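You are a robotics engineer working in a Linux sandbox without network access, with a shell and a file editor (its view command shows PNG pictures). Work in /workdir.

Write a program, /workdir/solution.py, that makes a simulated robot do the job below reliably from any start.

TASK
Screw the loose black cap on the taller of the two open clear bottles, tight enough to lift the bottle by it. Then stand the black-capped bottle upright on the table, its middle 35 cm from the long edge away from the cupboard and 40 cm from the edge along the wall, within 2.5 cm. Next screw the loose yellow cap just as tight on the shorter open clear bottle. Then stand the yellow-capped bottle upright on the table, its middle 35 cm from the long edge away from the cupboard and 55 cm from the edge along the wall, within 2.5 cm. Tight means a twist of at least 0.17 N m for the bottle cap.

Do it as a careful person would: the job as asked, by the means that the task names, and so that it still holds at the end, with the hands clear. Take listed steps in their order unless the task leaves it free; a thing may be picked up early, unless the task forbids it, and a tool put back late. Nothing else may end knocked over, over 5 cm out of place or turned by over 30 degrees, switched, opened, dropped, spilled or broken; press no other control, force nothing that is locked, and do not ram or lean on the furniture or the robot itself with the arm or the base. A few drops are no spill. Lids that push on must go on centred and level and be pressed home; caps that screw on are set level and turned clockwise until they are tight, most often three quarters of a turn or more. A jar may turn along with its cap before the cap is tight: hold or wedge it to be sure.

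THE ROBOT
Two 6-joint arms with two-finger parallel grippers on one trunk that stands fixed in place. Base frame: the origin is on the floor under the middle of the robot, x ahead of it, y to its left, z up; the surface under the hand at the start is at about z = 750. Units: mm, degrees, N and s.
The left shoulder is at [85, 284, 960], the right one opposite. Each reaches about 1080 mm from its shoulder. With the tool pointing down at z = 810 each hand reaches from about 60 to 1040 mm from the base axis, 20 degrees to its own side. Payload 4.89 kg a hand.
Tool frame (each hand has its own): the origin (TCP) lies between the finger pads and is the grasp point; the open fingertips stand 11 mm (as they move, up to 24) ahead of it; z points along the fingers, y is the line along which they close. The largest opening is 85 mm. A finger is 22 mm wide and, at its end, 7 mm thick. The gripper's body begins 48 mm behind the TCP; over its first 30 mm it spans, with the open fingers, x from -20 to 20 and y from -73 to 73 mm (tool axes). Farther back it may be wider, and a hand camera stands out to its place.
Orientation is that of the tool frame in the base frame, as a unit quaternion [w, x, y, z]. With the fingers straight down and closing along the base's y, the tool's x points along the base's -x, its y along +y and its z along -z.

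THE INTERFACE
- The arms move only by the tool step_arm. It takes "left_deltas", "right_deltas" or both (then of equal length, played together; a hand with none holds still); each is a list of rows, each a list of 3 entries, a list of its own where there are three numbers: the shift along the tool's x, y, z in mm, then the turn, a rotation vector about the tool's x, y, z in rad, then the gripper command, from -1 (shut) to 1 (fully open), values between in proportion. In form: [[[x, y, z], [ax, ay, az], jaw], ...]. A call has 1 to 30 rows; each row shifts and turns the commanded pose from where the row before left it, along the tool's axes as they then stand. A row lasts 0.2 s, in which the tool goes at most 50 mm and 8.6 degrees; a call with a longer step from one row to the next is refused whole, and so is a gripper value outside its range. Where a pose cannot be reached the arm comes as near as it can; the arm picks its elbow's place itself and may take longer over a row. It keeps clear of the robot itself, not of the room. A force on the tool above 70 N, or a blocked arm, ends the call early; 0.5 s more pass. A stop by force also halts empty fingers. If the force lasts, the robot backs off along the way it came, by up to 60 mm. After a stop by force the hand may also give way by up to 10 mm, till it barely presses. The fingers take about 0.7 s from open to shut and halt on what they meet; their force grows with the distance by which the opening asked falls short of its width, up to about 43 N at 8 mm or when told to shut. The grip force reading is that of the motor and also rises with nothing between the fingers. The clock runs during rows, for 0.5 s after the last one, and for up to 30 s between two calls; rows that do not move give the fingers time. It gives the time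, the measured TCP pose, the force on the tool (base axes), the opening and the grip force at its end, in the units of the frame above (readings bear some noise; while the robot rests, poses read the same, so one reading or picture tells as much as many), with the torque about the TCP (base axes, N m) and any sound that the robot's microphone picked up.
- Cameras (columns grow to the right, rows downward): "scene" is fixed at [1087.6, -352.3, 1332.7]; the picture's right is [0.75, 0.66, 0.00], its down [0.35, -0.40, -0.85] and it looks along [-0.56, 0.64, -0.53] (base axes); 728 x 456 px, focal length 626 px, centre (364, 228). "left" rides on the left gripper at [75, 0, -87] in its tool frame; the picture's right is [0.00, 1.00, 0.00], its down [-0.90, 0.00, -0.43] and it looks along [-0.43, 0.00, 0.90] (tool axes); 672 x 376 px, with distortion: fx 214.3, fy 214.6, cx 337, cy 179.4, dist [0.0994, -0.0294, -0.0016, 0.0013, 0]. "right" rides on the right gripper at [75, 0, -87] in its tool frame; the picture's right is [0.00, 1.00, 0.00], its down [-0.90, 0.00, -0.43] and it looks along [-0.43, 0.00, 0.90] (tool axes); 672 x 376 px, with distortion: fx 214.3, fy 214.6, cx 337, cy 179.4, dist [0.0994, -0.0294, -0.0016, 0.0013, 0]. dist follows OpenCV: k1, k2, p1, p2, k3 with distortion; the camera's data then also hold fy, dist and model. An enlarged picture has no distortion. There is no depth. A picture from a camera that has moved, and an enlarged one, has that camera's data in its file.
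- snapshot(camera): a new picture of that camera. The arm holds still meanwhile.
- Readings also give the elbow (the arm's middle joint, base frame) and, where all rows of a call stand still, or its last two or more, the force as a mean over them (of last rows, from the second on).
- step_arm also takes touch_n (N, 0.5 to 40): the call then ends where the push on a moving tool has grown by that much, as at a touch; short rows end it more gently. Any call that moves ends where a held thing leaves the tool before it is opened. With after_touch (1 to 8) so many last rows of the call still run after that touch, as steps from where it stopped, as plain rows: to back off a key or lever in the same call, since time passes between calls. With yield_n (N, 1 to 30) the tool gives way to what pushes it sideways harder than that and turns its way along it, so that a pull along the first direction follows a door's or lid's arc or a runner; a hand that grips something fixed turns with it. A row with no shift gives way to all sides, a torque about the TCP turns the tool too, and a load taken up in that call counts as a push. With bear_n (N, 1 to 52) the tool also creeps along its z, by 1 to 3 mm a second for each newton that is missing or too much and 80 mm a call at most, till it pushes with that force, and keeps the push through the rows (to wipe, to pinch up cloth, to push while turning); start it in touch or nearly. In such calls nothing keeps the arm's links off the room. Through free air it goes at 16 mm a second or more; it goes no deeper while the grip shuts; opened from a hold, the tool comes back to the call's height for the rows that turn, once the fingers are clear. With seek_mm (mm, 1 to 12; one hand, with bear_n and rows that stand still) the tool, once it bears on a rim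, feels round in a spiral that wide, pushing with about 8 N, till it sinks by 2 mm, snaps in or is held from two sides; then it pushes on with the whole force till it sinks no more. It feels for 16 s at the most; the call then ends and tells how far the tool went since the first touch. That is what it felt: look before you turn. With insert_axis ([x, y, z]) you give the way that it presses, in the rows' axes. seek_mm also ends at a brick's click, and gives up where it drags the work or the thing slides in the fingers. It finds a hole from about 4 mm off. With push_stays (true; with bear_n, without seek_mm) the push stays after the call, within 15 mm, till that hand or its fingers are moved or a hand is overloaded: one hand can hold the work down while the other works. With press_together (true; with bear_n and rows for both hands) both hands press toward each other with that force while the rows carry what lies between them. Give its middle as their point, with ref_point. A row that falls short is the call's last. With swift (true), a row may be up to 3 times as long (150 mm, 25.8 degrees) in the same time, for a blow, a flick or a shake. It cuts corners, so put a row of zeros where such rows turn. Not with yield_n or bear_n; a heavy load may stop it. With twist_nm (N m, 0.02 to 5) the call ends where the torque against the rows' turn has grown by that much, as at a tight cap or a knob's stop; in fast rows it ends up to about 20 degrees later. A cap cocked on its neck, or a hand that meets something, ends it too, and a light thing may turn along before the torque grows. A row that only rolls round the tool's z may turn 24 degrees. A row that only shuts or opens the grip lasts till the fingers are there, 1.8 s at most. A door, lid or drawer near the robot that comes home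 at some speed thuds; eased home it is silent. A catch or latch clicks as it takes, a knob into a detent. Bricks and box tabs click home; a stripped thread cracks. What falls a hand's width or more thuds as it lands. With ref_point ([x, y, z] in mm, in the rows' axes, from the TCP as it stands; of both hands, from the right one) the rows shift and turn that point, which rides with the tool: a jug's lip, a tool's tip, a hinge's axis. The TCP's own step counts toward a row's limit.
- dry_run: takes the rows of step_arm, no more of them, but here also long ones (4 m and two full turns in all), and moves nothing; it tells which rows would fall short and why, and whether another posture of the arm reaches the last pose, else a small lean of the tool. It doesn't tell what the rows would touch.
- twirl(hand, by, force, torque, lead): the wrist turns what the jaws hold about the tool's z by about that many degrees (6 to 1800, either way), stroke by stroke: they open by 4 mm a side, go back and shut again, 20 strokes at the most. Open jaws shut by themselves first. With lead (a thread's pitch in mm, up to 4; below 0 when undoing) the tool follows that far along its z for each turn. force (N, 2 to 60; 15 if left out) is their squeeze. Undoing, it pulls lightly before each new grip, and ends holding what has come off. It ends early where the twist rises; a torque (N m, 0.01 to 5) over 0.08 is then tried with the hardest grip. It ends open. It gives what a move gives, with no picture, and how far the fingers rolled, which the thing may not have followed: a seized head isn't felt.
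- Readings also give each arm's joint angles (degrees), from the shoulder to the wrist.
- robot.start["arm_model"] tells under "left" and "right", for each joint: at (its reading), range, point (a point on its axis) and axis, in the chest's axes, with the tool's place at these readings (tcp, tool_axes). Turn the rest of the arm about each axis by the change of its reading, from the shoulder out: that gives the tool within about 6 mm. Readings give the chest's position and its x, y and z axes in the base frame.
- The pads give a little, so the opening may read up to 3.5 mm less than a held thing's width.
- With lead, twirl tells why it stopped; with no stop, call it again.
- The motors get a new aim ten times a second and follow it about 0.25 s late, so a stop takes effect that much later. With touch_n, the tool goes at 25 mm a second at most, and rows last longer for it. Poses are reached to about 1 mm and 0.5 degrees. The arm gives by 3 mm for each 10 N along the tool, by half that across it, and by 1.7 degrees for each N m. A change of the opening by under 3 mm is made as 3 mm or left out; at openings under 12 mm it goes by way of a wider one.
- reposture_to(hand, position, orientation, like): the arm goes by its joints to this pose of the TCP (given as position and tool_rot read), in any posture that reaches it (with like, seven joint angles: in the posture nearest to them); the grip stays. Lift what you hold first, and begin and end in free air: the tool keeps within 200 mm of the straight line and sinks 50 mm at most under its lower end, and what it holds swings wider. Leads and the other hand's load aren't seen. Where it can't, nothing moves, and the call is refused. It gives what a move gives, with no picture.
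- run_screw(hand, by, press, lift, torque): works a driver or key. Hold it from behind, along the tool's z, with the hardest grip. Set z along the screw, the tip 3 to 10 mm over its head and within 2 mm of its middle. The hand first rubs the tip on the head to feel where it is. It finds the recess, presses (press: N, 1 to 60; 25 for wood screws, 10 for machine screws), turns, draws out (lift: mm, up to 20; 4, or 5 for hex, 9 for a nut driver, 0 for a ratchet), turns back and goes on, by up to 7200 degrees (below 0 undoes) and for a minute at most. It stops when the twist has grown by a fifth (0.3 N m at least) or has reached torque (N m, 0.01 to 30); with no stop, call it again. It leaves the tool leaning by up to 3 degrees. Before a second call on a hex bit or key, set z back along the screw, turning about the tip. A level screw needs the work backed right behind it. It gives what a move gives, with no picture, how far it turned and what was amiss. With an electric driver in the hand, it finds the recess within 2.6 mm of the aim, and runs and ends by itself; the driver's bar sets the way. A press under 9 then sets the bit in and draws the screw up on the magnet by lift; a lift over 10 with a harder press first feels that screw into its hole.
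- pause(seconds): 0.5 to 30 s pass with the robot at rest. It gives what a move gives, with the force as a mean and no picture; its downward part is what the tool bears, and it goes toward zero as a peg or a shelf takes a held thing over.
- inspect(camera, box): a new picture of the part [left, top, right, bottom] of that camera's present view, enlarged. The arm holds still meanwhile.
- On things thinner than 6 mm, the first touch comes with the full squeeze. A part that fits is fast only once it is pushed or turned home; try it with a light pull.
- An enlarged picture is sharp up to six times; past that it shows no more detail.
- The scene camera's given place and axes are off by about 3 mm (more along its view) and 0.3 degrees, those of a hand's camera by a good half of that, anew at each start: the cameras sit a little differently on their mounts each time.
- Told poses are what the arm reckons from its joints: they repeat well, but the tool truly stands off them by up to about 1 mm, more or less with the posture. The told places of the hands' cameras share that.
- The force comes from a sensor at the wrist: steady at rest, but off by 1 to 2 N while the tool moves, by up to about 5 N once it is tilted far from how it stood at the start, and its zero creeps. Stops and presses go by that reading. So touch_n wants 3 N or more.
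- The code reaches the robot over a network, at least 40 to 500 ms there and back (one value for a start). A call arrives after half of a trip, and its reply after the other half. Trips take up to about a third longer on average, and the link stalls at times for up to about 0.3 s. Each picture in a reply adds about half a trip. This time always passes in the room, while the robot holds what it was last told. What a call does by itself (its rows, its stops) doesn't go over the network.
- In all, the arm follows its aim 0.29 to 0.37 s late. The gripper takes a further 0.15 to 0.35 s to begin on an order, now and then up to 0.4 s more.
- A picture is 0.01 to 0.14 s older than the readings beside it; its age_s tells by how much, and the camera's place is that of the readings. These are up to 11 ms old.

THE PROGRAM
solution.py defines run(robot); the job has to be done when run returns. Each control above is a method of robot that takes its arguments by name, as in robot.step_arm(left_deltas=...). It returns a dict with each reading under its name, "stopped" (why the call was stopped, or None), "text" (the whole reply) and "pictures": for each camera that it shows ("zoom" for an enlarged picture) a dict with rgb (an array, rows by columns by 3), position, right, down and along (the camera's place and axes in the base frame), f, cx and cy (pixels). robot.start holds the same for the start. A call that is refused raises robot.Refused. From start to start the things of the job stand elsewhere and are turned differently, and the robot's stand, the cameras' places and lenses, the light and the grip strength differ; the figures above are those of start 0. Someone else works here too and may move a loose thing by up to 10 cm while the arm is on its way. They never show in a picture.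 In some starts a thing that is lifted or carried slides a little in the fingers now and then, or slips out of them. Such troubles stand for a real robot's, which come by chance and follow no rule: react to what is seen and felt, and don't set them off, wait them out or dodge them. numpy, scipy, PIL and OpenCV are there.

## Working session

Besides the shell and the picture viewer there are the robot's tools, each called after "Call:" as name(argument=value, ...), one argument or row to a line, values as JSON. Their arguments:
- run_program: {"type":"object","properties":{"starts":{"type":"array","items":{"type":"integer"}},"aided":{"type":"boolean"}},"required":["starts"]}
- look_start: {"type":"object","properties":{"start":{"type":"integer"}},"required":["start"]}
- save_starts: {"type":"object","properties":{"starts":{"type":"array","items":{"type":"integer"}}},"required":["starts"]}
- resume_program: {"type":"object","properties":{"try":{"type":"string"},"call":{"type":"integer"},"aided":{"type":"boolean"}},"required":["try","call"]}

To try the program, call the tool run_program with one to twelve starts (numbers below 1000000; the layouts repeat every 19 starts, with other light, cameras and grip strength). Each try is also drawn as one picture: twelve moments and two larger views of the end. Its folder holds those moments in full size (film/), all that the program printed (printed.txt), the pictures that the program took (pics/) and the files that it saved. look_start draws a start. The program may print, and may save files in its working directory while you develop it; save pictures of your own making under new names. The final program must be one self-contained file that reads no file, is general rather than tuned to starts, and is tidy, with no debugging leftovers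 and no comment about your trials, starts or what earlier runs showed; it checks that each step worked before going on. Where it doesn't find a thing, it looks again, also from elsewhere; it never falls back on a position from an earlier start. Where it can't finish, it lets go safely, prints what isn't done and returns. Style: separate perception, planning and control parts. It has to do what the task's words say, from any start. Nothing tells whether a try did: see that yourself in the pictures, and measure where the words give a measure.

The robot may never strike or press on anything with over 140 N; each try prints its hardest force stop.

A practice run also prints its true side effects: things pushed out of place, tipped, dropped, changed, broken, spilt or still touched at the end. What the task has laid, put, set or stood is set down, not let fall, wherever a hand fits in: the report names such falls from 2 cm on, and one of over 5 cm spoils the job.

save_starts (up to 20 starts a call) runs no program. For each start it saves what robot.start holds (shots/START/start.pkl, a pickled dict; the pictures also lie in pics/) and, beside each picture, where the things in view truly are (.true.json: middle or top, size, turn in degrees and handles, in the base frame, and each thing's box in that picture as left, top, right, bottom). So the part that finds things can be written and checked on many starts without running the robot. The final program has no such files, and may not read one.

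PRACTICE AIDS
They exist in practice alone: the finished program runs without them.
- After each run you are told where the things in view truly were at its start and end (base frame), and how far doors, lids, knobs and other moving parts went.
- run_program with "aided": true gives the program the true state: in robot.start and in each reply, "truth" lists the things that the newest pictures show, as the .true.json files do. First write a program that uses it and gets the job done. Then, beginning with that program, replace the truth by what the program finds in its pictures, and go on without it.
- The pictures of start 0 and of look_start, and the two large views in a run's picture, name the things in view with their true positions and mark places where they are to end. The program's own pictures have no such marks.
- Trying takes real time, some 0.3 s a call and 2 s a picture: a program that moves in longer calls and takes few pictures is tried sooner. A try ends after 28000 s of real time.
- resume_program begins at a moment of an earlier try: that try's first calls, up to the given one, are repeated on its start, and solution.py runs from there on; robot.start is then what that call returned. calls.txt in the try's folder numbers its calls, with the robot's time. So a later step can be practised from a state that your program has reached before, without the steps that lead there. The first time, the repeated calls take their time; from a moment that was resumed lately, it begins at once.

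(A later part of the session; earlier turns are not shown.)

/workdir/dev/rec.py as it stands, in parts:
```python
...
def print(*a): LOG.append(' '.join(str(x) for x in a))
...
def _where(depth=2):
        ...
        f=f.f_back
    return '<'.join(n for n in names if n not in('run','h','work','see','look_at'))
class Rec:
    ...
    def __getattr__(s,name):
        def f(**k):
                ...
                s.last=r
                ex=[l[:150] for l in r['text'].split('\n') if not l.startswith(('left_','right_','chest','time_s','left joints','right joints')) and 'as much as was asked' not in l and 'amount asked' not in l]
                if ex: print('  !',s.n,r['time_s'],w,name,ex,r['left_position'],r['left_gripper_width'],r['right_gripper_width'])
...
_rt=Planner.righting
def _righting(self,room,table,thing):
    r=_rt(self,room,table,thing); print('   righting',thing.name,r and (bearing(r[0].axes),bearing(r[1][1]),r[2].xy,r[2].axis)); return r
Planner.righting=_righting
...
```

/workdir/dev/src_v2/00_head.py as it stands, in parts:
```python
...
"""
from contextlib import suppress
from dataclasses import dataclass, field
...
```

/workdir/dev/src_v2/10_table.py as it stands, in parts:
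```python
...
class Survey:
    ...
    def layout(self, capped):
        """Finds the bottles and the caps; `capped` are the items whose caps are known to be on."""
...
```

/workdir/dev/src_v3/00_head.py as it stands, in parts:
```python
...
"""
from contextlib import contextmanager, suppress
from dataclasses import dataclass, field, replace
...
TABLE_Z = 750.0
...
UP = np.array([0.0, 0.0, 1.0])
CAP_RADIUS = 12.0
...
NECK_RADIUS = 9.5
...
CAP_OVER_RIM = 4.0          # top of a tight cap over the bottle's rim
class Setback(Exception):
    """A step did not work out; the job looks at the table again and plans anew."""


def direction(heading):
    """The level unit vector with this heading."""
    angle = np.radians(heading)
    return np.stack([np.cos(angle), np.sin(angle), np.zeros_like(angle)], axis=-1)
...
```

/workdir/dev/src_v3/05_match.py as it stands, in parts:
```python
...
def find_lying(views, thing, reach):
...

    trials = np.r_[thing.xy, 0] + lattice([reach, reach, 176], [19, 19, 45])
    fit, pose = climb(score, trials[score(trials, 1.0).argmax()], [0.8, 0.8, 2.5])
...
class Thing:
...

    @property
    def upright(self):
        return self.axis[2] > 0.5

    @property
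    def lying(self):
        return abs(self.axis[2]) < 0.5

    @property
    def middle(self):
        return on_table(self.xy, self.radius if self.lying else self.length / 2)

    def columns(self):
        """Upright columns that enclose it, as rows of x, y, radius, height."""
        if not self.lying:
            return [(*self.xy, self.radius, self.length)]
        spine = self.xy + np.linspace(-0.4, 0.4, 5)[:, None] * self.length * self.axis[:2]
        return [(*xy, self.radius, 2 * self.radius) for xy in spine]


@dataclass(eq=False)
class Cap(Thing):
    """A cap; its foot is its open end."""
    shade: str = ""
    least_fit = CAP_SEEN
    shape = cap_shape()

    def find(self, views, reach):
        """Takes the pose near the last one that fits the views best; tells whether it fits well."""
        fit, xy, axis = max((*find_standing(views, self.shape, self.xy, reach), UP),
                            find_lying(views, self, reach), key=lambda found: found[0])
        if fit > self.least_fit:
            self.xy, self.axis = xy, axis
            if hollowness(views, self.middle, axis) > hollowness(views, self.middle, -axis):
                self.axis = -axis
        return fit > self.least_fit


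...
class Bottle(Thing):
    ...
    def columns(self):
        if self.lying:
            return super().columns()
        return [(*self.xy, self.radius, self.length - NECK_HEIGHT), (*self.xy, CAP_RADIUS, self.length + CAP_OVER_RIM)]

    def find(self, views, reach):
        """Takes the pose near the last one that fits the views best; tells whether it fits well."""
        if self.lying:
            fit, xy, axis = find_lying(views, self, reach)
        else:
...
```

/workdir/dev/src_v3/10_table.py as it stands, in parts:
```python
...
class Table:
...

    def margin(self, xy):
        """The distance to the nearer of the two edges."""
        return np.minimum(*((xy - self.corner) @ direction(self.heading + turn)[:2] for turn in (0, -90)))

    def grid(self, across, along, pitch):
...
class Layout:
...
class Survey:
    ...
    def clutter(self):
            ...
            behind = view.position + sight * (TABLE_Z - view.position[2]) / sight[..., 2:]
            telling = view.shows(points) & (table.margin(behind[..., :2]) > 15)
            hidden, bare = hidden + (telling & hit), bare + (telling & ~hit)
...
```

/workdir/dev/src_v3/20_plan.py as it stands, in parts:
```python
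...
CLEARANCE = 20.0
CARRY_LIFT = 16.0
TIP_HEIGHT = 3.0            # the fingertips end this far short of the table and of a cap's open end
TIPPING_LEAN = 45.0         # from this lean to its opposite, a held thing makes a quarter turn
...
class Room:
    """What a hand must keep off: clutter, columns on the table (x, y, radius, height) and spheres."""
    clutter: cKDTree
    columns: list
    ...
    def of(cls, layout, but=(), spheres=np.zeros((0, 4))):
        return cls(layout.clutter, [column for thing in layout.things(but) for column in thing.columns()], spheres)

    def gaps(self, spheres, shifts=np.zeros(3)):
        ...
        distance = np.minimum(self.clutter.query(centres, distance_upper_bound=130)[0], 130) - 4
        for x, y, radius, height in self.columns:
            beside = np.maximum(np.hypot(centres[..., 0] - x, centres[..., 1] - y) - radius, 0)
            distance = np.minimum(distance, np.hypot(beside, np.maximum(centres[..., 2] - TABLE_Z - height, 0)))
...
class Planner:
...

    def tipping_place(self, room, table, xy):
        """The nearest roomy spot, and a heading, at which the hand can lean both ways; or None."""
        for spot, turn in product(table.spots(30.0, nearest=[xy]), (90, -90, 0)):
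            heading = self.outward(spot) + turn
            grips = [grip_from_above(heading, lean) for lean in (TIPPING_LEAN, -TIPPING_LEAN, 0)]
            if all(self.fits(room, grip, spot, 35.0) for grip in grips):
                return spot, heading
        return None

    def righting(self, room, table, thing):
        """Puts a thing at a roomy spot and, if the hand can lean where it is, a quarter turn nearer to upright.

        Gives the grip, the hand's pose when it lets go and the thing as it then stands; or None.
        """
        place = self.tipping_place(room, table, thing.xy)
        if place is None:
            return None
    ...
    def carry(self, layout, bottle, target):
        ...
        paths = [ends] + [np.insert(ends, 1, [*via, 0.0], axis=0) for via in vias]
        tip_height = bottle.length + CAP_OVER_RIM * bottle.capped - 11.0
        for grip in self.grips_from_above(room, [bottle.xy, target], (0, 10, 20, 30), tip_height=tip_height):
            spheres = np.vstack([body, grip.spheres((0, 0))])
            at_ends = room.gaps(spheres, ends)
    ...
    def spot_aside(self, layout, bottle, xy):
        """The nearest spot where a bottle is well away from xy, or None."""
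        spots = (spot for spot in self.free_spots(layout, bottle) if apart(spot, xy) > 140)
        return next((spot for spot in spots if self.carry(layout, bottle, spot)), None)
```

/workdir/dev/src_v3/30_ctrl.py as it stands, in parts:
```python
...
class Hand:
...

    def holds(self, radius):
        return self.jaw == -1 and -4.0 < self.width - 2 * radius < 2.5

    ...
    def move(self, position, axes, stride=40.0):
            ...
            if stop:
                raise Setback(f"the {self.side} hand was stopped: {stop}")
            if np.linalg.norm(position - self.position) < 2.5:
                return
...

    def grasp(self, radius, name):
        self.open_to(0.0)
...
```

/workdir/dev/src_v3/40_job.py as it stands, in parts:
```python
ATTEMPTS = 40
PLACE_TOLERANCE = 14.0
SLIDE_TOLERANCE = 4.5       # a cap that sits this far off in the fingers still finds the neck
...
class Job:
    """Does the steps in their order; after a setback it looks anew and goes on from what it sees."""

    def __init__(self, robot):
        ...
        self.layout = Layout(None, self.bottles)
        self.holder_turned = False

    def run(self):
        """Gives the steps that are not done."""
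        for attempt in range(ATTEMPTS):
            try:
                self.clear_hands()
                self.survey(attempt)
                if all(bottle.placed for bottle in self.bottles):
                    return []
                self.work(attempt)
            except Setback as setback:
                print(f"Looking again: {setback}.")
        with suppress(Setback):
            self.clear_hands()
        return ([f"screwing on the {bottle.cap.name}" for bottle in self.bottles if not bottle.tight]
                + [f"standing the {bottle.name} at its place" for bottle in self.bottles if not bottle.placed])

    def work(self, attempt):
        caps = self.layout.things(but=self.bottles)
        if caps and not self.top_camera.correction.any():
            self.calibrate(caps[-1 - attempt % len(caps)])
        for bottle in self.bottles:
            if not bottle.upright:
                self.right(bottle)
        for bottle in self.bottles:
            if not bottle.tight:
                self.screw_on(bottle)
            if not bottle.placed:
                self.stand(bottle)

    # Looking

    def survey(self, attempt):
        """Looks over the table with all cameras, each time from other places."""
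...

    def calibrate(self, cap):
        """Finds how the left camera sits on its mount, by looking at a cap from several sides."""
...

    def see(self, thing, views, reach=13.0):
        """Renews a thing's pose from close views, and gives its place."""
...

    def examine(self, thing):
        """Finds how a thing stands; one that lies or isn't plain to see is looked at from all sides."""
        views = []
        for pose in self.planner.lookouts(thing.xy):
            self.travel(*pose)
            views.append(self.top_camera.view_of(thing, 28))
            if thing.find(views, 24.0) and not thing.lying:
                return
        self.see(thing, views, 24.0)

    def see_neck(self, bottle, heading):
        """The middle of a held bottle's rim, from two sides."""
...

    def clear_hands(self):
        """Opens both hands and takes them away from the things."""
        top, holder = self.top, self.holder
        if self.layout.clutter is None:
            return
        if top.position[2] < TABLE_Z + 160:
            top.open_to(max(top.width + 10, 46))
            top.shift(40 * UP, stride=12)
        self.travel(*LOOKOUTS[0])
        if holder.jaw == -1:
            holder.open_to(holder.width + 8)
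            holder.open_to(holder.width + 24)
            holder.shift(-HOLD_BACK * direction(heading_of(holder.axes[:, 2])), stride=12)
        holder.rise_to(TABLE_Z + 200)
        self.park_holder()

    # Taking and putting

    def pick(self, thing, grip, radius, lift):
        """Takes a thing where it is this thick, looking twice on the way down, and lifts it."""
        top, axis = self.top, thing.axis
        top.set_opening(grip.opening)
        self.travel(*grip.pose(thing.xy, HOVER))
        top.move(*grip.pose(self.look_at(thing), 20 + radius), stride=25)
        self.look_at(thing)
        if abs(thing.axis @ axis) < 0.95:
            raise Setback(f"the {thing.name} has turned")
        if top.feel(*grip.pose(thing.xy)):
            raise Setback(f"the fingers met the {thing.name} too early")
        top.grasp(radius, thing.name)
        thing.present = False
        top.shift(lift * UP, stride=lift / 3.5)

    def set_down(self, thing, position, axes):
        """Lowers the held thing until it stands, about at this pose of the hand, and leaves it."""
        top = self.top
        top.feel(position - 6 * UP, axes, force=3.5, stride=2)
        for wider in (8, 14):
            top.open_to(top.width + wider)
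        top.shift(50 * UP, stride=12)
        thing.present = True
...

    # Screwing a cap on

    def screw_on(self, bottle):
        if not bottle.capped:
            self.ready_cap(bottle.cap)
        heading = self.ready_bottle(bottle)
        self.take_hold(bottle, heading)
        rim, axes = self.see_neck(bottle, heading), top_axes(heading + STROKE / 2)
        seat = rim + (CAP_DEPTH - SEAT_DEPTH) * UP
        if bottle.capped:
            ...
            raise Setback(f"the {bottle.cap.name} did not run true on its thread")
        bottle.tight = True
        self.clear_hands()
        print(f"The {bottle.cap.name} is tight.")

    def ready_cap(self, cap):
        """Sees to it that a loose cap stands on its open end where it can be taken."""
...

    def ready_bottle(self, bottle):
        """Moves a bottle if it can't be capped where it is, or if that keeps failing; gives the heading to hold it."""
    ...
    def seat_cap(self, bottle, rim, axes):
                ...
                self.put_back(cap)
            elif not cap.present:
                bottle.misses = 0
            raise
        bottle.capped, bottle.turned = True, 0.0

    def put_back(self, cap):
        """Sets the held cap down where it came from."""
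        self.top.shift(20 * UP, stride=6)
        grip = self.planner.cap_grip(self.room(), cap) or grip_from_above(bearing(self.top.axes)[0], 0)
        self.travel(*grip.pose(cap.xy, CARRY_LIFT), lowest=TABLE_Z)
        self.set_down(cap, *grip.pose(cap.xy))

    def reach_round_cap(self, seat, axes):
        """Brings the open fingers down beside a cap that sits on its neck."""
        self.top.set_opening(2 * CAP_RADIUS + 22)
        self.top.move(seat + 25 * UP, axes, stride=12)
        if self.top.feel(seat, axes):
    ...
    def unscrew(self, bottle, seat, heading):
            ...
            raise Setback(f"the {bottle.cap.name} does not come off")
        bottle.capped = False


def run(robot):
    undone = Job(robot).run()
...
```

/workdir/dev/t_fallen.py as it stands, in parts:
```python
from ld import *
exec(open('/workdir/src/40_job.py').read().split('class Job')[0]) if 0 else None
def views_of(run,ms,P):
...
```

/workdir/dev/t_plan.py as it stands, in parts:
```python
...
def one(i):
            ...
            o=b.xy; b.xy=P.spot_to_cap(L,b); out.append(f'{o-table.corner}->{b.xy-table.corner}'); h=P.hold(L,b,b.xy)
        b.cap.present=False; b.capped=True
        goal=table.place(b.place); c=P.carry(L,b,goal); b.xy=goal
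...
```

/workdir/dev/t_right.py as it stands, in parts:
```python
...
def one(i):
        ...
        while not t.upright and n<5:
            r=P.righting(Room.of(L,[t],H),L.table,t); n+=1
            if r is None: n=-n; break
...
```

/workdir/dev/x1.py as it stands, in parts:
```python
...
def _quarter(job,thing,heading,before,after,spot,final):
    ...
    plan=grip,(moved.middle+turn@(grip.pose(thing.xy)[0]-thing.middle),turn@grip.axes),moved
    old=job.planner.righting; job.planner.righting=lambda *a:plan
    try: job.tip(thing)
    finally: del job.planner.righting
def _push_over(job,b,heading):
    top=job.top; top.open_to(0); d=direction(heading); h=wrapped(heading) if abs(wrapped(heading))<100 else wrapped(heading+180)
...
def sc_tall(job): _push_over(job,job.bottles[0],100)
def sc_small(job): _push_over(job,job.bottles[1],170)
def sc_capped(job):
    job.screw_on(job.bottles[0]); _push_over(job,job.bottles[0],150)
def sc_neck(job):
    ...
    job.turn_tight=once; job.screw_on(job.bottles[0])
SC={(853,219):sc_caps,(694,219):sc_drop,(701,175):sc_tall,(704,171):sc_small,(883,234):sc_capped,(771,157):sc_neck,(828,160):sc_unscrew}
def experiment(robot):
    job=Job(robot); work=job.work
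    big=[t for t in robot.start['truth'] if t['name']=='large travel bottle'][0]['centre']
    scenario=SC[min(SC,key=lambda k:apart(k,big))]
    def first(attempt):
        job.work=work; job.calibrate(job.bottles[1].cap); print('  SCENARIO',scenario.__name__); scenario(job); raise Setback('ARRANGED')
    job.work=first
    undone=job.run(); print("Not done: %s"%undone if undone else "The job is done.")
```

```bash
cd /workdir && python3 - <<'EOF'
import re
def sub(path,*pairs):
    s=open(path).read()
    for a,b in pairs:
        assert s.count(a)==1,(path,s.count(a),a)
        s=s.replace(a,b)
    open(path,'w').write(s)
sub('src/00_head.py',
('''    """A step did not work out; the job looks at the table again and plans anew."""
''','''    """A step did not work out; the job looks at the table again and plans anew."""


class Knock(Setback):
    """An arm met something where the air was taken to be free."""
'''),
('from contextlib import contextmanager, suppress','from contextlib import suppress'))
sub('src/05_match.py',
('lattice([reach, reach, 176], [19, 19, 45])','lattice([reach, reach, 176], [int(reach / 1.4) + 2] * 2 + [45])'),
('''        if self.lying:
            fit, xy, axis = find_lying(views, self, reach)
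        else:
            (fit, xy), axis = find_standing(views, self.shape, self.xy, reach), UP
        if fit > self.least_fit:
            self.xy, self.axis = xy, axis
        return fit > self.least_fit
''','''        return self.take_best(views, reach, or_lying=self.lying)
'''),
('''        fit, xy, axis = max((*find_standing(views, self.shape, self.xy, reach), UP),
                            find_lying(views, self, reach), key=lambda found: found[0])
        if fit > self.least_fit:
            self.xy, self.axis = xy, axis
            if hollowness(views, self.middle, axis) > hollowness(views, self.middle, -axis):
                self.axis = -axis
        return fit > self.least_fit
''','''        found = self.take_best(views, reach, or_lying=True)
        if found and hollowness(views, self.middle, self.axis) > hollowness(views, self.middle, -self.axis):
            self.axis = -self.axis
        return found
'''),
('''        return [(*xy, self.radius, 2 * self.radius) for xy in spine]
''','''        return [(*xy, self.radius, 2 * self.radius) for xy in spine]

    def take_best(self, views, reach, or_lying):
        """Takes the pose near the last one that fits the views best; tells whether it fits well."""
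        poses = [(*find_standing(views, self.shape, self.xy, reach), UP)]
        if or_lying:
            poses.append(find_lying(views, self, reach))
        fit, xy, axis = max(poses, key=lambda pose: pose[0])
        if fit > self.least_fit:
            self.xy, self.axis = xy, axis
        return fit > self.least_fit
'''),
('''        """Takes the pose near the last one that fits the views best; tells whether it fits well."""
        found =''','''        found ='''),
('''        """Takes the pose near the last one that fits the views best; tells whether it fits well."""
        return self.take_best''','''        return self.take_best'''),
('''    def columns(self):
        if self.lying:
            return super().columns()
''','''    @property
    def handle(self):
        """The radius and the height at which it is lifted: by its tight cap, its bare neck or else its body."""
        if self.tight:
            return CAP_RADIUS, self.length + CAP_OVER_RIM - 11.0
        return (self.radius, self.length - 38.0) if self.capped else (NECK_RADIUS, self.length - 11.0)

    def columns(self):
        if self.lying:
            return super().columns()
'''))
sub('src/10_table.py',
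('''    def margin(self, xy):
        """The distance to the nearer of the two edges."""
        return np.minimum(*((xy - self.corner) @ direction(self.heading + turn)[:2] for turn in (0, -90)))
''','''    def distances(self, points):
        """How far these points are from the long edge and from the wall's edge."""
        return (points[..., :2] - self.corner) @ direction(self.heading - np.array([0, 90]))[:, :2].T
'''),
('table.margin(behind[..., :2]) > 15','table.distances(behind).min(-1) > 15'))
sub('src/20_plan.py',
('''    """What a hand must keep off: clutter, columns on the table (x, y, radius, height) and spheres."""
''','''    """What a hand must keep off: the table's wall, clutter, columns (x, y, radius, height) and spheres."""
    table: Table
'''),
('''        return cls(layout.clutter, [column for thing in layout.things(but) for column in thing.columns()], spheres)
''','''        columns = [column for thing in layout.things(but) for column in thing.columns()]
        return cls(layout.table, layout.clutter, columns, spheres)
'''),
('''        for x, y, radius, height in self.columns:
''','''        distance = np.minimum(distance, self.table.distances(centres)[..., 1])
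        for x, y, radius, height in self.columns:
'''),
('''    def tipping_place(self, room, table, xy):
        """The nearest roomy spot, and a heading, at which the hand can lean both ways; or None."""
        for spot, turn in product(table.spots(30.0, nearest=[xy]), (90, -90, 0)):
            heading = self.outward(spot) + turn
            grips = [grip_from_above(heading, lean) for lean in (TIPPING_LEAN, -TIPPING_LEAN, 0)]
            if all(self.fits(room, grip, spot, 35.0) for grip in grips):
                return spot, heading
        return None

    def righting(self, room, table, thing):
        """Puts a thing at a roomy spot and, if the hand can lean where it is, a quarter turn nearer to upright.

        Gives the grip, the hand's pose when it lets go and the thing as it then stands; or None.
        """
        place = self.tipping_place(room, table, thing.xy)
''','''    def tipping_place(self, room, xy, shunned):
        """The nearest roomy spot off the shunned places, and a heading at which the hand can lean both ways there."""
        for spot, turn in product(room.table.spots(30.0, nearest=[xy]), (90, -90, 0)):
            heading, beyond = self.outward(spot) + turn, spot + 25 * direction(self.outward(spot))[:2]
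            grips = [grip_from_above(heading, lean) for lean in (TIPPING_LEAN, -TIPPING_LEAN, 0)]
            if (all(apart(spot, place) > ASIDE for place in shunned)
                    and all(self.fits(room, grip, spot, 35.0) and self.fits(room, grip, beyond) for grip in grips)):
                return spot, heading
        return None

    def righting(self, room, thing, shunned=()):
        """Puts a thing at a roomy spot and, if the hand can lean where it is, a quarter turn nearer to upright.

        Gives the grip, the hand's pose when it lets go and the thing as it then stands; or None.
        """
        place = self.tipping_place(room, thing.xy, shunned)
'''),
('''        tip_height = bottle.length + CAP_OVER_RIM * bottle.capped - 11.0
        for grip in self.grips_from_above(room, [bottle.xy, target], (0, 10, 20, 30), tip_height=tip_height):
''','''        radius, height = bottle.handle
        shape = dict(radius=max(radius, CAP_RADIUS), tip_height=height)
        for grip in self.grips_from_above(room, [bottle.xy, target], (0, 10, 20, 30), **shape):
'''),
('if apart(spot, xy) > 140)','if apart(spot, xy) > ASIDE)'),
('''CARRY_LIFT = 16.0
''','''ASIDE = 130.0               # a thing that is in the way is put this far off
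CARRY_LIFT = 16.0
'''))
sub('src/30_ctrl.py',
('''                raise Setback(f"the {self.side} hand was stopped: {stop}")
''','''                raise Setback("the held thing slipped out") if "left the tool" in stop else Knock(stop)
'''),
('''    def holds(self, radius):
        return self.jaw == -1 and''','''    @property
    def shut(self):
        return self.jaw == -1

    def holds(self, radius):
        return self.shut and'''))
s=open('src/40_job.py').read()
def between(s,a,b,new):
    i=s.index(a); j=s.index(b,i); return s[:i]+new+s[j:]
s=s.replace('ATTEMPTS = 40\n','ATTEMPTS = 45\nMOST_KNOCKS = 3\n')
s=s.replace('''"""Does the steps in their order; after a setback it looks anew and goes on from what it sees."""''','''"""Does the steps in their order; before each, and after a setback, it looks anew and goes on from what it sees."""''')
s=s.replace('''        self.holder_turned = False

''','''        self.holder_turned = False
        self.load = None

''',1)
s=between(s,'    def run(self):','    # Looking','''    def run(self):
        """Gives the steps that are not done."""
        knocks = 0
        for attempt in range(ATTEMPTS):
            try:
                self.clear_hands()
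                self.survey(attempt)
                if all(bottle.placed for bottle in self.bottles):
                    return []
                self.calibrate(attempt)
                self.next_step()
            except Setback as setback:
                print(f"Looking again: {setback}.")
                knocks += isinstance(setback, Knock)
            if knocks >= MOST_KNOCKS:
                break
        with suppress(Setback):
            self.clear_hands()
        return ([f"screwing on the {bottle.cap.name}" for bottle in self.bottles if not bottle.tight]
                + [f"standing the {bottle.name} at its place" for bottle in self.bottles if not bottle.placed])

    def next_step(self):
        fallen = [bottle for bottle in self.bottles if not bottle.upright]
        bottle = next(bottle for bottle in self.bottles if not bottle.placed)
        if fallen:
            self.right(fallen[0])
        elif not bottle.tight:
            self.screw_on(bottle)
        else:
            self.stand(bottle)

''')
s=between(s,'    def calibrate(','    def see(','''    def calibrate(self, attempt):
        """Finds, once, how the left camera sits on its mount, by looking at a cap from several sides."""
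        caps, views = self.layout.things(but=self.bottles), []
        if self.top_camera.correction.any() or not caps:
            return
        cap = caps[-1 - attempt % len(caps)]
        for heading, beyond in (-80, 0), (0, -60), (0, 90), (80, 0):
            self.travel(on_table(cap.xy, 165) + beyond * direction(heading), top_axes(heading))
            views.append(self.top_camera.view_of(cap, 20))
        correction = camera_correction(views, cap.xy)
        if correction is None:
            raise Setback(f"the {cap.name} was not seen at one place from all sides")
        self.top_camera.correction = correction

''')
s=between(s,'    def examine(','    def see_neck(','''    def examine(self, thing):
        """Finds how a thing stands; one that lies or isn't plain to see is looked at from all sides."""
        views, reach = [], 20.0 + 0.27 * thing.length
        for pose in self.planner.lookouts(thing.xy):
            self.travel(*pose)
            views.append(self.top_camera.view_of(thing, reach + 4))
            if not thing.lying and thing.find(views, reach) and not thing.lying:
                return
        self.see(thing, views, reach)

''')
s=between(s,'    def clear_hands(','    # Screwing a cap on','''    def clear_hands(self):
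        """Lets go with both hands and takes them away from the things."""
        top, holder = self.top, self.holder
        if self.layout.clutter is None:
            return
        if top.shut or top.position[2] < TRAVEL_HEIGHT + 20:
            self.let_go()
        top.set_opening(46)
        self.travel(*LOOKOUTS[0])
        if holder.shut:
            holder.release(8, 24)
            holder.shift(-HOLD_BACK * direction(heading_of(holder.axes[:, 2])), stride=12)
        holder.rise_to(TABLE_Z + 200)
        self.park_holder()

    # Taking and putting

    def pick(self, thing, grip, radius, lift):
        """Takes a thing where it is this thick, looking twice on the way down, and lifts it."""
        top, axis = self.top, thing.axis
        top.open_to(grip.opening)
        self.travel(*grip.pose(thing.xy, HOVER))
        top.move(*grip.pose(self.look_at(thing), 20 + radius), stride=25)
        self.look_at(thing)
        if abs(thing.axis @ axis) < 0.95:
            raise Setback(f"the {thing.name} has turned")
        if top.feel(*grip.pose(thing.xy)):
            raise Setback(f"the fingers met the {thing.name} too early")
        top.grasp(radius, thing.name)
        self.load, thing.present = thing, False
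        top.shift(lift * UP, stride=lift / 3.5)

    def let_go(self, lowest=TABLE_Z + 20):
        """Lowers what the left hand holds until it stands, opens the fingers and takes them up."""
        top = self.top
        if self.load:
            self.load.xy, self.load.present = top.position[:2], True
            self.load = None
            if top.width > NECK_RADIUS:
                top.feel(np.r_[top.position[:2], lowest], top.axes, force=3.5, stride=2)
        if top.shut:
            top.release(8, 14)
        top.shift(50 * UP, stride=12)

    def set_down(self, position):
        """Leaves the held thing where it is due to stand with the hand at this position."""
        self.let_go(lowest=position[2] - 6)

    def carry(self, bottle, target):
        """Lifts a bottle by its top and stands it at a spot."""
        plan = target is not None and self.planner.carry(self.layout, bottle, target)
        if not plan:
            raise Setback(f"no free way was found for the {bottle.name}")
        grip, path = plan
        self.pick(bottle, grip, bottle.handle[0], CARRY_LIFT)
        for xy in path[1:]:
            self.top.move(*grip.pose(xy, CARRY_LIFT), stride=14)
        self.set_down(grip.pose(target)[0])
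        bottle.xy = target
        if apart(self.look_at(bottle), target) > 7:
            raise Setback(f"the {bottle.name} stands off its spot")

    def clear_spot(self, xy, reach, but):
        """Takes the job's other things away from a place; tells whether there were any."""
        near = [thing for thing in self.layout.things([but]) if apart(thing.xy, xy) < reach]
        for thing in near:
            if thing in self.bottles and thing.upright:
                self.carry(thing, self.planner.spot_aside(self.layout, thing, xy))
            else:
                self.examine(thing)
                self.tip(thing, self.planner.righting(self.room(thing), thing, shunned=[xy]))
        return bool(near)

    def stand(self, bottle):
        goal = self.layout.table.place(bottle.place)
        self.clear_spot(goal, 60, but=bottle)
        self.carry(bottle, goal)
        print(f"The {bottle.name} stands at its place.")

    def right(self, thing):
        """Sees to it that a cap or a fallen bottle stands upright, a cap where it can be taken."""
        for _ in range(6):
            self.examine(thing)
            room = self.room(thing)
            if thing.upright and (thing in self.bottles or self.planner.cap_grip(room, thing)):
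                return
            plan = self.planner.righting(room, thing)
            if plan or not self.clear_spot(thing.xy, ASIDE - 10, but=thing):
                self.tip(thing, plan)
        raise Setback(f"the {thing.name} does not stand upright")

    def tip(self, thing, plan):
        """Carries out a plan that puts a thing at a roomy spot and nearer to upright."""
        if plan is None:
            raise Setback(f"the {thing.name} is out of reach")
        grip, (position, axes), moved = plan
        lift = thing.length / 2 + 10
        self.pick(thing, grip, thing.radius, lift)
        self.travel(position + lift * UP, axes, TABLE_Z, CLEARANCE + thing.length / 2)
        self.top.move(position + 10 * UP, axes, stride=10)
        self.set_down(position)
        thing.xy, thing.axis = moved.xy, moved.axis

''')
s=between(s,'    def screw_on(','        heading = self.ready_bottle','''    def screw_on(self, bottle):
        if not bottle.capped:
            if not bottle.cap.present:
                raise Setback(f"the {bottle.cap.name} was not found")
            self.right(bottle.cap)
            bottle.turned = 0.0
''')
s=between(s,'    def ready_cap(','    def ready_bottle(','')
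s=s.replace('''        bottle.tight = True
        self.clear_hands()
''','''        bottle.tight = True
''')
s=s.replace('''            elif not cap.present:
                bottle.misses = 0
            raise
        bottle.capped, bottle.turned = True, 0.0
''','''            elif self.load:
                bottle.misses = 0
            raise
        self.load, bottle.capped = None, True
''')
s=s.replace('''        self.set_down(cap, *grip.pose(cap.xy))
''','''        self.set_down(grip.pose(cap.xy)[0])
''')
s=s.replace('''        bottle.capped = False


def run''','''        self.load, bottle.capped = bottle.cap, False


def run''')
open('src/40_job.py','w').write(s)
sub('src/30_ctrl.py',('''    def grasp(self''','''    def release(self, *widenings):
        """Opens in stages, so that the thing is not flung."""
        for wider in widenings:
            self.open_to(self.width + wider)

    def grasp(self'''))
sub('dev/rec.py',('''def _righting(self,room,table,thing):
    r=_rt(self,room,table,thing);''','''def _righting(self,room,thing,shunned=()):
    r=_rt(self,room,thing,shunned);'''),("'work','see'","'next_step','see'"),
("l.startswith(('left_','right_','chest',","l.startswith(('stops so far','hardest','left_','right_','chest',"))
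sub('dev/t_right.py',('P.righting(Room.of(L,[t],H),L.table,t)','P.righting(Room.of(L,[t],H),t)'))
sub('dev/t_plan.py',('b.capped=True','b.capped=b.tight=True'))
EOF
./mk.sh && cd dev && time python3 t_plan.py && time python3 t_right.py
```

```text
1495 solution.py
0 [530. 650.] [ 323. -431.]->[ 180. -470.] H 23 carry [-15.   0.] n2 t2.1 | H 43 carry [-15.  10.] n2 t0.1 |
1 [480. 600.] H 51 carry [-15.   0.] n2 t0.1 | H 37 carry [-30.   0.] n2 t0.1 |
2 [530. 650.] [ 164. -431.]->[ 180. -470.] H 73 carry [-15.   0.] n2 t0.5 | H 41 carry [-15.  10.] n2 t0.1 |
3 [530. 600.] [ 171. -425.]->[ 210. -440.] H 70 carry [-15.   0.] n2 t0.6 | [ 299. -673.]->[ 270. -620.] H 38 carry [-30.  10.] n2 t0.5 |
4 [580. 650.] [ 303. -416.]->[ 240. -470.] H 48 carry [-15.  10.] n2 t1.3 | [ 297. -599.]->[ 270. -560.] H 43 carry [-15.  20.] n2 t0.7 |
5 [480. 600.] H 63 carry [-15.   0.] n2 t0.1 | H 38 carry [-30.   0.] n2 t0.1 |
6 [530. 600.] H 71 carry [-15.   0.] n2 t0.1 | H 39 carry [-30.  10.] n2 t0.1 |
7 [530. 600.] H 59 carry [-15.   0.] n2 t0.1 | H 39 carry [-30.  10.] n2 t0.1 |
8 [580. 600.] H 57 carry [-15.  10.] n2 t0.1 | [ 209. -689.]->[ 210. -650.] H 37 carry [-30.  20.] n2 t0.6 |
9 [530. 650.] H 50 carry [-15.   0.] n2 t0.1 | H 38 carry [-15.  10.] n2 t0.1 |
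10 [530. 600.] [ 220. -435.]->[ 270. -380.] H 51 carry [-15.   0.] n2 t0.7 | H 42 carry [-30.  10.] n2 t0.1 |
11 [530. 650.] H 51 carry [-15.   0.] n2 t0.1 | H 43 carry [-15.  10.] n2 t0.1 |
12 [530. 650.] H 61 carry [-15.   0.] n2 t0.1 | H 40 carry [-15.  10.] n2 t0.1 |
13 [530. 600.] H 35 carry [-15.   0.] n2 t0.1 | H 37 carry [-30.  10.] n2 t0.1 |
14 [530. 600.] [ 251. -470.]->[ 270. -620.] H 48 carry [-15.   0.] n2 t2.2 | H 64 carry [-30.  10.] n2 t0.2 |
15 [580. 650.] H 47 carry [-15.  10.] n2 t0.1 | [ 260. -691.]->[ 240. -650.] H 39 carry [-15.  20.] n2 t0.6 |
16 [530. 600.] [ 188. -404.]->[ 270. -380.] H 51 carry [-15.   0.] n2 t0.9 | H 37 carry [-30.  10.] n2 t0.1 |
17 [530. 600.] H 62 carry [-15.   0.] n2 t0.1 | H 40 carry [-30.  10.] n2 t0.1 |
18 [530. 650.] [ 292. -410.]->[ 300. -440.] H 49 carry [-15.   0.] n2 t0.3 | H 40 carry [-15.  10.] n2 t0.2 |
Counter({2: 128, 1: 66, -1: 34}) 2
(-1, 'black cap', [404.0, -666.0], -179, 223, [530.0, 650.0], 1)
(-1, 'shorter bottle', [422.0, -600.0], 54, 196, [530.0, 650.0], 1)
(-1, 'taller bottle', [415.0, -620.0], 15, 94, [480.0, 600.0], 0)
(-1, 'shorter bottle', [141.0, -332.0], 169, 161, [480.0, 600.0], 0)
(-1, 'shorter bottle', [387.0, -548.0], -10, 249, [530.0, 600.0], 0)
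(-1, 'taller bottle', [407.0, -589.0], -132, 111, [580.0, 650.0], 1)
(-1, 'taller bottle', [413.0, -428.0], -99, 206, [580.0, 650.0], 1)
(-1, 'black cap', [352.0, -662.0], -180, 66, [480.0, 600.0], 1)
(-1, 'taller bottle', [388.0, -695.0], -173, 113, [480.0, 600.0], 1)
(-1, 'yellow cap', [361.0, -650.0], -163, 96, [530.0, 600.0], 1)
(-1, 'shorter bottle', [246.0, -745.0], -81, 328, [530.0, 600.0], 0)
(-1, 'black cap', [251.0, -758.0], 105, 142, [530.0, 600.0], 1)
(-1, 'shorter bottle', [397.0, -571.0], 5, 202, [530.0, 600.0], 0)
(-1, 'black cap', [316.0, -717.0], -180, 57, [530.0, 650.0], 1)
(-1, 'yellow cap', [374.0, -718.0], -170, 107, [530.0, 650.0], 1)
(-1, 'yellow cap', [383.0, -716.0], 75, 115, [530.0, 650.0], 1)
(-1, 'yellow cap', [306.0, -679.0], -27, 121, [530.0, 600.0], 2)
(-1, 'black cap', [413.0, -671.0], -58, 186, [530.0, 600.0], 1)
(-1, 'shorter bottle', [85.0, -377.0], -42, 147, [530.0, 600.0], 0)
(-1, 'yellow cap', [345.0, -592.0], 4, 61, [530.0, 650.0], 1)
(-1, 'taller bottle', [171.0, -552.0], -95, 117, [530.0, 650.0], 0)
(-1, 'shorter bottle', [351.0, -692.0], -134, 275, [530.0, 650.0], 0)
(-1, 'shorter bottle', [388.0, -469.0], -127, 127, [530.0, 650.0], 1)
(-1, 'yellow cap', [409.0, -721.0], 137, 170, [530.0, 650.0], 1)
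(-1, 'taller bottle', [270.0, -743.0], -138, 91, [530.0, 600.0], 1)
(-1, 'shorter bottle', [401.0, -634.0], 172, 222, [530.0, 600.0], 1)
(-1, 'black cap', [420.0, -649.0], 124, 166, [580.0, 650.0], 2)
(-1, 'yellow cap', [252.0, -730.0], -173, 40, [580.0, 650.0], 1)
(-1, 'black cap', [386.0, -449.0], -97, 155, [580.0, 650.0], 1)
(-1, 'yellow cap', [244.0, -732.0], -61, 44, [580.0, 650.0], 1)
(-1, 'yellow cap', [380.0, -686.0], -164, 203, [530.0, 600.0], 0)
(-1, 'black cap', [424.0, -588.0], -121, 267, [530.0, 600.0], 0)
(-1, 'shorter bottle', [398.0, -666.0], -36, 318, [530.0, 600.0], 0)
(-1, 'yellow cap', [393.0, -703.0], 161, 141, [530.0, 650.0], 1)
real	0m7.359s
user	0m14.383s
sys	0m0.068s

real	1m2.947s
user	2m1.754s
sys	0m0.248s
```

```bash
cd /workdir && cat > dev/sub.py <<'EOF'
def sub(path,*pairs):
    s=open(path).read()
    for a,b in pairs:
        assert s.count(a)==1,(path,s.count(a),a)
        s=s.replace(a,b)
    open(path,'w').write(s)
def between(path,a,b,new):
    s=open(path).read(); i=s.index(a); j=s.index(b,i); open(path,'w').write(s[:i]+new+s[j:])
EOF
PYTHONPATH=dev python3 - <<'EOF'
from sub import *
between('src/40_job.py','    def put_back(','    def reach_round_cap','''    def put_back(self, cap):
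        """Sets the held cap down near where it came from."""
        self.top.shift(20 * UP, stride=6)
        place = self.planner.tipping_place(self.room(), cap.xy)
        if place is None:
            raise Setback(f"there is no room for the {cap.name}")
        position, axes = grip_from_above(place[1], 0).pose(place[0])
        self.travel(position + CARRY_LIFT * UP, axes, lowest=TABLE_Z)
        self.set_down(position)

''')
sub('src/20_plan.py',('def tipping_place(self, room, xy, shunned):','def tipping_place(self, room, xy, shunned=()):'))
sub('dev/x1.py',('''    old=job.planner.righting; job.planner.righting=lambda *a:plan
    try: job.tip(thing)
    finally: del job.planner.righting
''','''    job.tip(thing,plan)
'''),
('''def sc_small(job): _push_over(job,job.bottles[1],170)
''','''def _drop_bottle(job,b,spot,heading,lean):
    grip,path=job.planner.carry(job.layout,b,b.xy); job.pick(b,grip,b.handle[0],40)
    job.travel(on_table(spot,b.length+22),top_axes(heading,lean),TABLE_Z); job.top.open_to(70); job.top.shift(40*UP); job.load=None; b.xy=np.array(spot)
def sc_small(job): b=job.bottles[1]; _drop_bottle(job,b,b.xy+[-20,40],-20,40)
def sc_small_capped(job):
    k,b=job.bottles; job.screw_on(k); job.clear_hands(); job.stand(k); job.screw_on(b); job.clear_hands(); _drop_bottle(job,b,job.layout.table.place((300,560)),10,40)
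def sc_goal(job):
    y=job.bottles[1].cap; _drop(job,y,20,0,job.layout.table.place((335,420)))
def sc_tall2(job): b=job.bottles[0]; _drop_bottle(job,b,job.layout.table.place((230,470)),60,-35)
'''),
('''    job.screw_on(job.bottles[0]); _push_over''','''    job.screw_on(job.bottles[0]); job.clear_hands(); _push_over'''),
('''job=Job(robot); work=job.work''','''job=Job(robot); work=job.next_step'''),
('''    def first(attempt):
        job.work=work; job.calibrate(job.bottles[1].cap); print''','''    def first():
        job.next_step=work; print'''),('job.work=first','job.next_step=first'),
('(828,160):sc_unscrew}','(828,160):sc_unscrew,(754,178):sc_small_capped,(754,182):sc_goal,(757,162):sc_tall2}'))
EOF
./mk.sh dev/x1.py dev/rec.py
```

```text
1641 solution.py
```

Call:
run_program(
  starts=[3,5,4,1,6,9],
  aided=true,
)

```text
start 3: the program ran to its end; ended at 2102 s after 1182 calls; force stops 0; side effects: travel tipped; picture: runs/014_start3/film.png
truly, at the start (base frame, mm): large travel bottle middle [701.0, 175.0, 803.0], turned 23.0 degrees; table top top [1000.0, -25.0, 750.0], turned 0.0 degrees; small travel bottle middle [829.0, -73.0, 785.0], turned 151.0 degrees; bottle cap middle [650.0, 230.0, 758.0], turned 0.0 degrees; jar lid middle [890.0, -200.0, 779.0], turned 0.0 degrees; bottle cap middle [650.0, 60.0, 758.0], turned 0.0 degrees; bottle cap middle [900.0, -330.0, 831.0], turned -85.0 degrees; travel jar middle [890.0, -200.0, 766.0], turned 0.0 degrees; medium travel bottle middle [900.0, -330.0, 793.0], turned -85.0 degrees; bottle cap middle [990.0, -335.0, 831.0], turned -95.0 degrees
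truly, at the end (base frame, mm): large travel bottle middle [693.0, 228.0, 770.0], turned 11.0 degrees; table top top [1000.0, -25.0, 750.0], turned 0.0 degrees; small travel bottle middle [829.0, -73.0, 785.0], turned 151.0 degrees; bottle cap middle [900.0, -330.0, 831.0], turned -85.0 degrees; jar lid middle [890.0, -200.0, 779.0], turned 0.0 degrees; medium travel bottle middle [900.0, -330.0, 793.0], turned -85.0 degrees; bottle cap middle [650.0, 60.0, 758.0], turned 0.0 degrees; travel jar middle [890.0, -200.0, 766.0], turned 0.0 degrees
truly, parts that move: white spray button slides from 0 (shut) to 5 (open) mm: -0 at the start, -0 to -0 on the way, -0 at the end; blue spray button slides from 0 (shut) to 5 (open) mm: -0 at the start, -0 to -0 on the way, -0 at the end; soap pump slides from 0 (shut) to 11 (open) mm: -0 at the start, -0 to -0 on the way, -0 at the end; pump swivel turns from 0 (shut) to 360 (open) degrees: 0 at the start, 0 to 0 on the way, 0 at the end
['the taller bottle is not where it was seen.', 'the taller bottle is not where it was seen.', 'the left hand did not get where it was sent.', 'the taller bottle is not where it was seen.', 'the taller bottle is not where it was seen.', "Not done: ['screwing on the black cap', 'screwing on the yellow cap', 'standing the taller bottle at"] 2101.4

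start 5: the program ran to its end; ended at 802 s after 480 calls; force stops 0; side effects: none; picture: runs/014_start5/film.png
truly, at the start (base frame, mm): large travel bottle middle [704.0, 171.0, 803.0], turned -61.0 degrees; table top top [950.0, -25.0, 750.0], turned 0.0 degrees; small travel bottle middle [773.0, -33.0, 785.0], turned -23.0 degrees; bottle cap middle [600.0, 60.0, 758.0], turned 0.0 degrees; jar lid middle [840.0, -200.0, 779.0], turned 0.0 degrees; bottle cap middle [600.0, 230.0, 758.0], turned 0.0 degrees; white spray button middle [949.0, 446.0, 859.0], slid to -0.0 (shut 0.0, open 5.0); spray hood middle [949.0, 446.0, 856.0], turned -25.0 degrees; travel jar middle [840.0, -200.0, 766.0], turned 0.0 degrees; bottle cap middle [850.0, -330.0, 831.0], turned -85.0 degrees; spray top middle [949.0, 446.0, 803.0], turned -25.0 degrees; medium travel bottle middle [850.0, -330.0, 793.0], turned -85.0 degrees; slim spray bottle middle [949.0, 446.0, 795.0], turned -25.0 degrees; blue spray button middle [1011.0, 436.0, 874.0], slid to -0.0 (shut 0.0, open 5.0); spray top middle [1011.0, 436.0, 811.0], turned 20.0 degrees; bottle cap middle [940.0, -335.0, 831.0], turned -95.0 degrees
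truly, at the end (base frame, mm): large travel bottle middle [835.0, 204.0, 803.0], turned -60.0 degrees; table top top [950.0, -25.0, 750.0], turned 0.0 degrees; small travel bottle middle [835.0, 54.0, 785.0], turned -92.0 degrees; bottle cap middle [835.0, 54.0, 816.0], turned 124.0 degrees; bottle cap middle [850.0, -330.0, 831.0], turned -85.0 degrees; bottle cap middle [835.0, 204.0, 851.0], turned 138.0 degrees; jar lid middle [840.0, -200.0, 779.0], turned 0.0 degrees; medium travel bottle middle [850.0, -330.0, 793.0], turned -85.0 degrees; travel jar middle [840.0, -200.0, 766.0], turned 0.0 degrees; bottle cap middle [940.0, -335.0, 831.0], turned -95.0 degrees; kitchen scale tare button middle [804.0, -565.0, 769.0], slid to -0.0 (shut 0.0, open 2.0); medium travel bottle middle [940.0, -335.0, 793.0], turned -95.0 degrees
truly, parts that move: white spray button slides from 0 (shut) to 5 (open) mm: -0 at the start, -0 to -0 on the way, -0 at the end; blue spray button slides from 0 (shut) to 5 (open) mm: -0 at the start, -0 to -0 on the way, -0 at the end; kitchen scale tare button slides from 0 (shut) to 2 (open) mm: -0 at the start, -0 to -0 on the way, -0 at the end; soap pump slides from 0 (shut) to 11 (open) mm: -0 at the start, -0 to -0 on the way, -0 at the end; pump swivel turns from 0 (shut) to 360 (open) degrees: 0 at the start, 0 to 0 on the way, 0 at the end
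['ARRANGED.', 'the shorter bottle is not where it was seen.', 'The job is done.'] 801.0

start 4: the program ran to its end; ended at 712 s after 434 calls; force stops 0; side effects: none; picture: runs/014_start4/film.png
truly, at the start (base frame, mm): large travel bottle middle [883.0, 234.0, 803.0], turned 157.0 degrees; table top top [1050.0, 25.0, 750.0], turned 0.0 degrees; small travel bottle middle [877.0, 51.0, 785.0], turned -147.0 degrees; bottle cap middle [700.0, 280.0, 758.0], turned 0.0 degrees; bottle cap middle [700.0, 110.0, 758.0], turned 0.0 degrees
truly, at the end (base frame, mm): large travel bottle middle [935.0, 250.0, 803.0], turned 161.0 degrees; table top top [1050.0, 25.0, 750.0], turned 0.0 degrees; small travel bottle middle [931.0, 99.0, 785.0], turned -151.0 degrees; bottle cap middle [931.0, 99.0, 816.0], turned 109.0 degrees; bottle cap middle [935.0, 250.0, 851.0], turned 131.0 degrees; jar lid middle [940.0, -150.0, 779.0], turned 0.0 degrees; bottle cap middle [950.0, -280.0, 831.0], turned -85.0 degrees; travel jar middle [940.0, -150.0, 766.0], turned 0.0 degrees
truly, parts that move: white spray button slides from 0 (shut) to 5 (open) mm: -0 at the start, -0 to -0 on the way, -0 at the end; blue spray button slides from 0 (shut) to 5 (open) mm: -0 at the start, -0 to -0 on the way, -0 at the end; pump swivel turns from 0 (shut) to 360 (open) degrees: 0 at the start, 0 to 0 on the way, 0 at the end; soap pump slides from 0 (shut) to 11 (open) mm: -0 at the start, -0 to -0 on the way, -0 at the end
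['the held thing slipped out.', 'The job is done.'] 710.4

start 1: the program ran to its end; ended at 597 s after 361 calls; force stops 0; side effects: none; picture: runs/014_start1/film.png
truly, at the start (base frame, mm): large travel bottle middle [754.0, 178.0, 803.0], turned -127.0 degrees; table top top [950.0, -25.0, 750.0], turned 0.0 degrees; small travel bottle middle [803.0, -40.0, 785.0], turned -16.0 degrees; bottle cap middle [600.0, 230.0, 758.0], turned 0.0 degrees; white spray button middle [949.0, 446.0, 859.0], slid to -0.0 (shut 0.0, open 5.0); bottle cap middle [600.0, 60.0, 758.0], turned 0.0 degrees; spray hood middle [949.0, 446.0, 856.0], turned -25.0 degrees; spray top middle [949.0, 446.0, 803.0], turned -25.0 degrees; slim spray bottle middle [949.0, 446.0, 795.0], turned -25.0 degrees; jar lid middle [840.0, -200.0, 779.0], turned 0.0 degrees; travel jar middle [840.0, -200.0, 766.0], turned 0.0 degrees; bottle cap middle [850.0, -330.0, 831.0], turned -85.0 degrees
truly, at the end (base frame, mm): large travel bottle middle [834.0, 200.0, 803.0], turned -126.0 degrees; table top top [950.0, -25.0, 750.0], turned 0.0 degrees; small travel bottle middle [834.0, 51.0, 785.0], turned 60.0 degrees; bottle cap middle [834.0, 51.0, 816.0], turned -133.0 degrees; bottle cap middle [850.0, -330.0, 831.0], turned -85.0 degrees; bottle cap middle [834.0, 200.0, 851.0], turned 126.0 degrees; jar lid middle [840.0, -200.0, 779.0], turned 0.0 degrees; medium travel bottle middle [850.0, -330.0, 793.0], turned -85.0 degrees; travel jar middle [840.0, -200.0, 766.0], turned 0.0 degrees; bottle cap middle [940.0, -335.0, 831.0], turned -95.0 degrees; kitchen scale tare button middle [804.0, -565.0, 769.0], slid to -0.0 (shut 0.0, open 2.0); medium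 travel bottle middle [940.0, -335.0, 793.0], turned -95.0 degrees
truly, parts that move: white spray button slides from 0 (shut) to 5 (open) mm: -0 at the start, -0 to -0 on the way, -0 at the end; kitchen scale tare button slides from 0 (shut) to 2 (open) mm: -0 at the start, -0 to -0 on the way, -0 at the end; blue spray button slides from 0 (shut) to 5 (open) mm: -0 at the start, -0 to -0 on the way, -0 at the end; pump swivel turns from 0 (shut) to 360 (open) degrees: 0 at the start, 0 to 0 on the way, 0 at the end
['ARRANGED.', 'The job is done.'] 595.4

start 6: the program ran to its end; ended at 711 s after 411 calls; force stops 0; side effects: none; picture: runs/014_start6/film.png
truly, at the start (base frame, mm): large travel bottle middle [754.0, 182.0, 803.0], turned 132.0 degrees; table top top [1000.0, -25.0, 750.0], turned 0.0 degrees; small travel bottle middle [810.0, 1.0, 785.0], turned 111.0 degrees; bottle cap middle [650.0, 230.0, 758.0], turned 0.0 degrees; bottle cap middle [650.0, 60.0, 758.0], turned 0.0 degrees; jar lid middle [890.0, -200.0, 779.0], turned 0.0 degrees
truly, at the end (base frame, mm): large travel bottle middle [884.0, 203.0, 803.0], turned 128.0 degrees; table top top [1000.0, -25.0, 750.0], turned 0.0 degrees; small travel bottle middle [884.0, 53.0, 785.0], turned 111.0 degrees; bottle cap middle [884.0, 53.0, 816.0], turned 106.0 degrees; bottle cap middle [884.0, 203.0, 851.0], turned 148.0 degrees; jar lid middle [890.0, -200.0, 779.0], turned 0.0 degrees; bottle cap middle [900.0, -330.0, 831.0], turned -85.0 degrees; travel jar middle [890.0, -200.0, 766.0], turned 0.0 degrees; medium travel bottle middle [900.0, -330.0, 793.0], turned -85.0 degrees
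truly, parts that move: white spray button slides from 0 (shut) to 5 (open) mm: -0 at the start, -0 to -0 on the way, -0 at the end; blue spray button slides from 0 (shut) to 5 (open) mm: -0 at the start, -0 to -0 on the way, -0 at the end; pump swivel turns from 0 (shut) to 360 (open) degrees: 0 at the start, 0 to 0 on the way, 0 at the end; soap pump slides from 0 (shut) to 11 (open) mm: -0 at the start, -0 to -0 on the way, -0 at the end
['ARRANGED.', 'The job is done.'] 709.5

start 9: the program ran to its end; ended at 772 s after 450 calls; force stops 0; side effects: none; picture: runs/014_start9/film.png
truly, at the start (base frame, mm): large travel bottle middle [757.0, 162.0, 803.0], turned 88.0 degrees; table top top [1000.0, 25.0, 750.0], turned 0.0 degrees; small travel bottle middle [805.0, -27.0, 785.0], turned -68.0 degrees; bottle cap middle [650.0, 280.0, 758.0], turned 0.0 degrees; bottle cap middle [650.0, 110.0, 758.0], turned 0.0 degrees; white spray button middle [999.0, 496.0, 859.0], slid to -0.0 (shut 0.0, open 5.0); spray hood middle [999.0, 496.0, 856.0], turned -25.0 degrees; spray top middle [999.0, 496.0, 803.0], turned -25.0 degrees; bottle cap middle [900.0, -280.0, 831.0], turned -85.0 degrees; slim spray bottle middle [999.0, 496.0, 795.0], turned -25.0 degrees; jar lid middle [890.0, -150.0, 779.0], turned 0.0 degrees; blue spray button middle [1061.0, 486.0, 874.0], slid to -0.0 (shut 0.0, open 5.0); travel jar middle [890.0, -150.0, 766.0], turned 0.0 degrees; spray top middle [1061.0, 486.0, 811.0], turned 20.0 degrees; medium travel bottle middle [900.0, -280.0, 793.0], turned -85.0 degrees
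truly, at the end (base frame, mm): large travel bottle middle [887.0, 250.0, 803.0], turned 0.0 degrees; table top top [1000.0, 25.0, 750.0], turned 0.0 degrees; small travel bottle middle [886.0, 100.0, 785.0], turned -67.0 degrees; bottle cap middle [886.0, 100.0, 816.0], turned 107.0 degrees; bottle cap middle [900.0, -280.0, 831.0], turned -85.0 degrees; medium travel bottle middle [900.0, -280.0, 793.0], turned -85.0 degrees; bottle cap middle [887.0, 250.0, 851.0], turned 138.0 degrees; jar lid middle [890.0, -150.0, 779.0], turned 0.0 degrees; travel jar middle [890.0, -150.0, 766.0], turned 0.0 degrees; kitchen scale tare button middle [854.0, -515.0, 769.0], slid to -0.0 (shut 0.0, open 2.0)
truly, parts that move: white spray button slides from 0 (shut) to 5 (open) mm: -0 at the start, -0 to -0 on the way, -0 at the end; blue spray button slides from 0 (shut) to 5 (open) mm: -0 at the start, -0 to -0 on the way, -0 at the end; kitchen scale tare button slides from 0 (shut) to 2 (open) mm: -0 at the start, -0 to -0 on the way, -0 at the end
['ARRANGED.', 'the taller bottle is not where it was seen.', 'The job is done.'] 770.7
```

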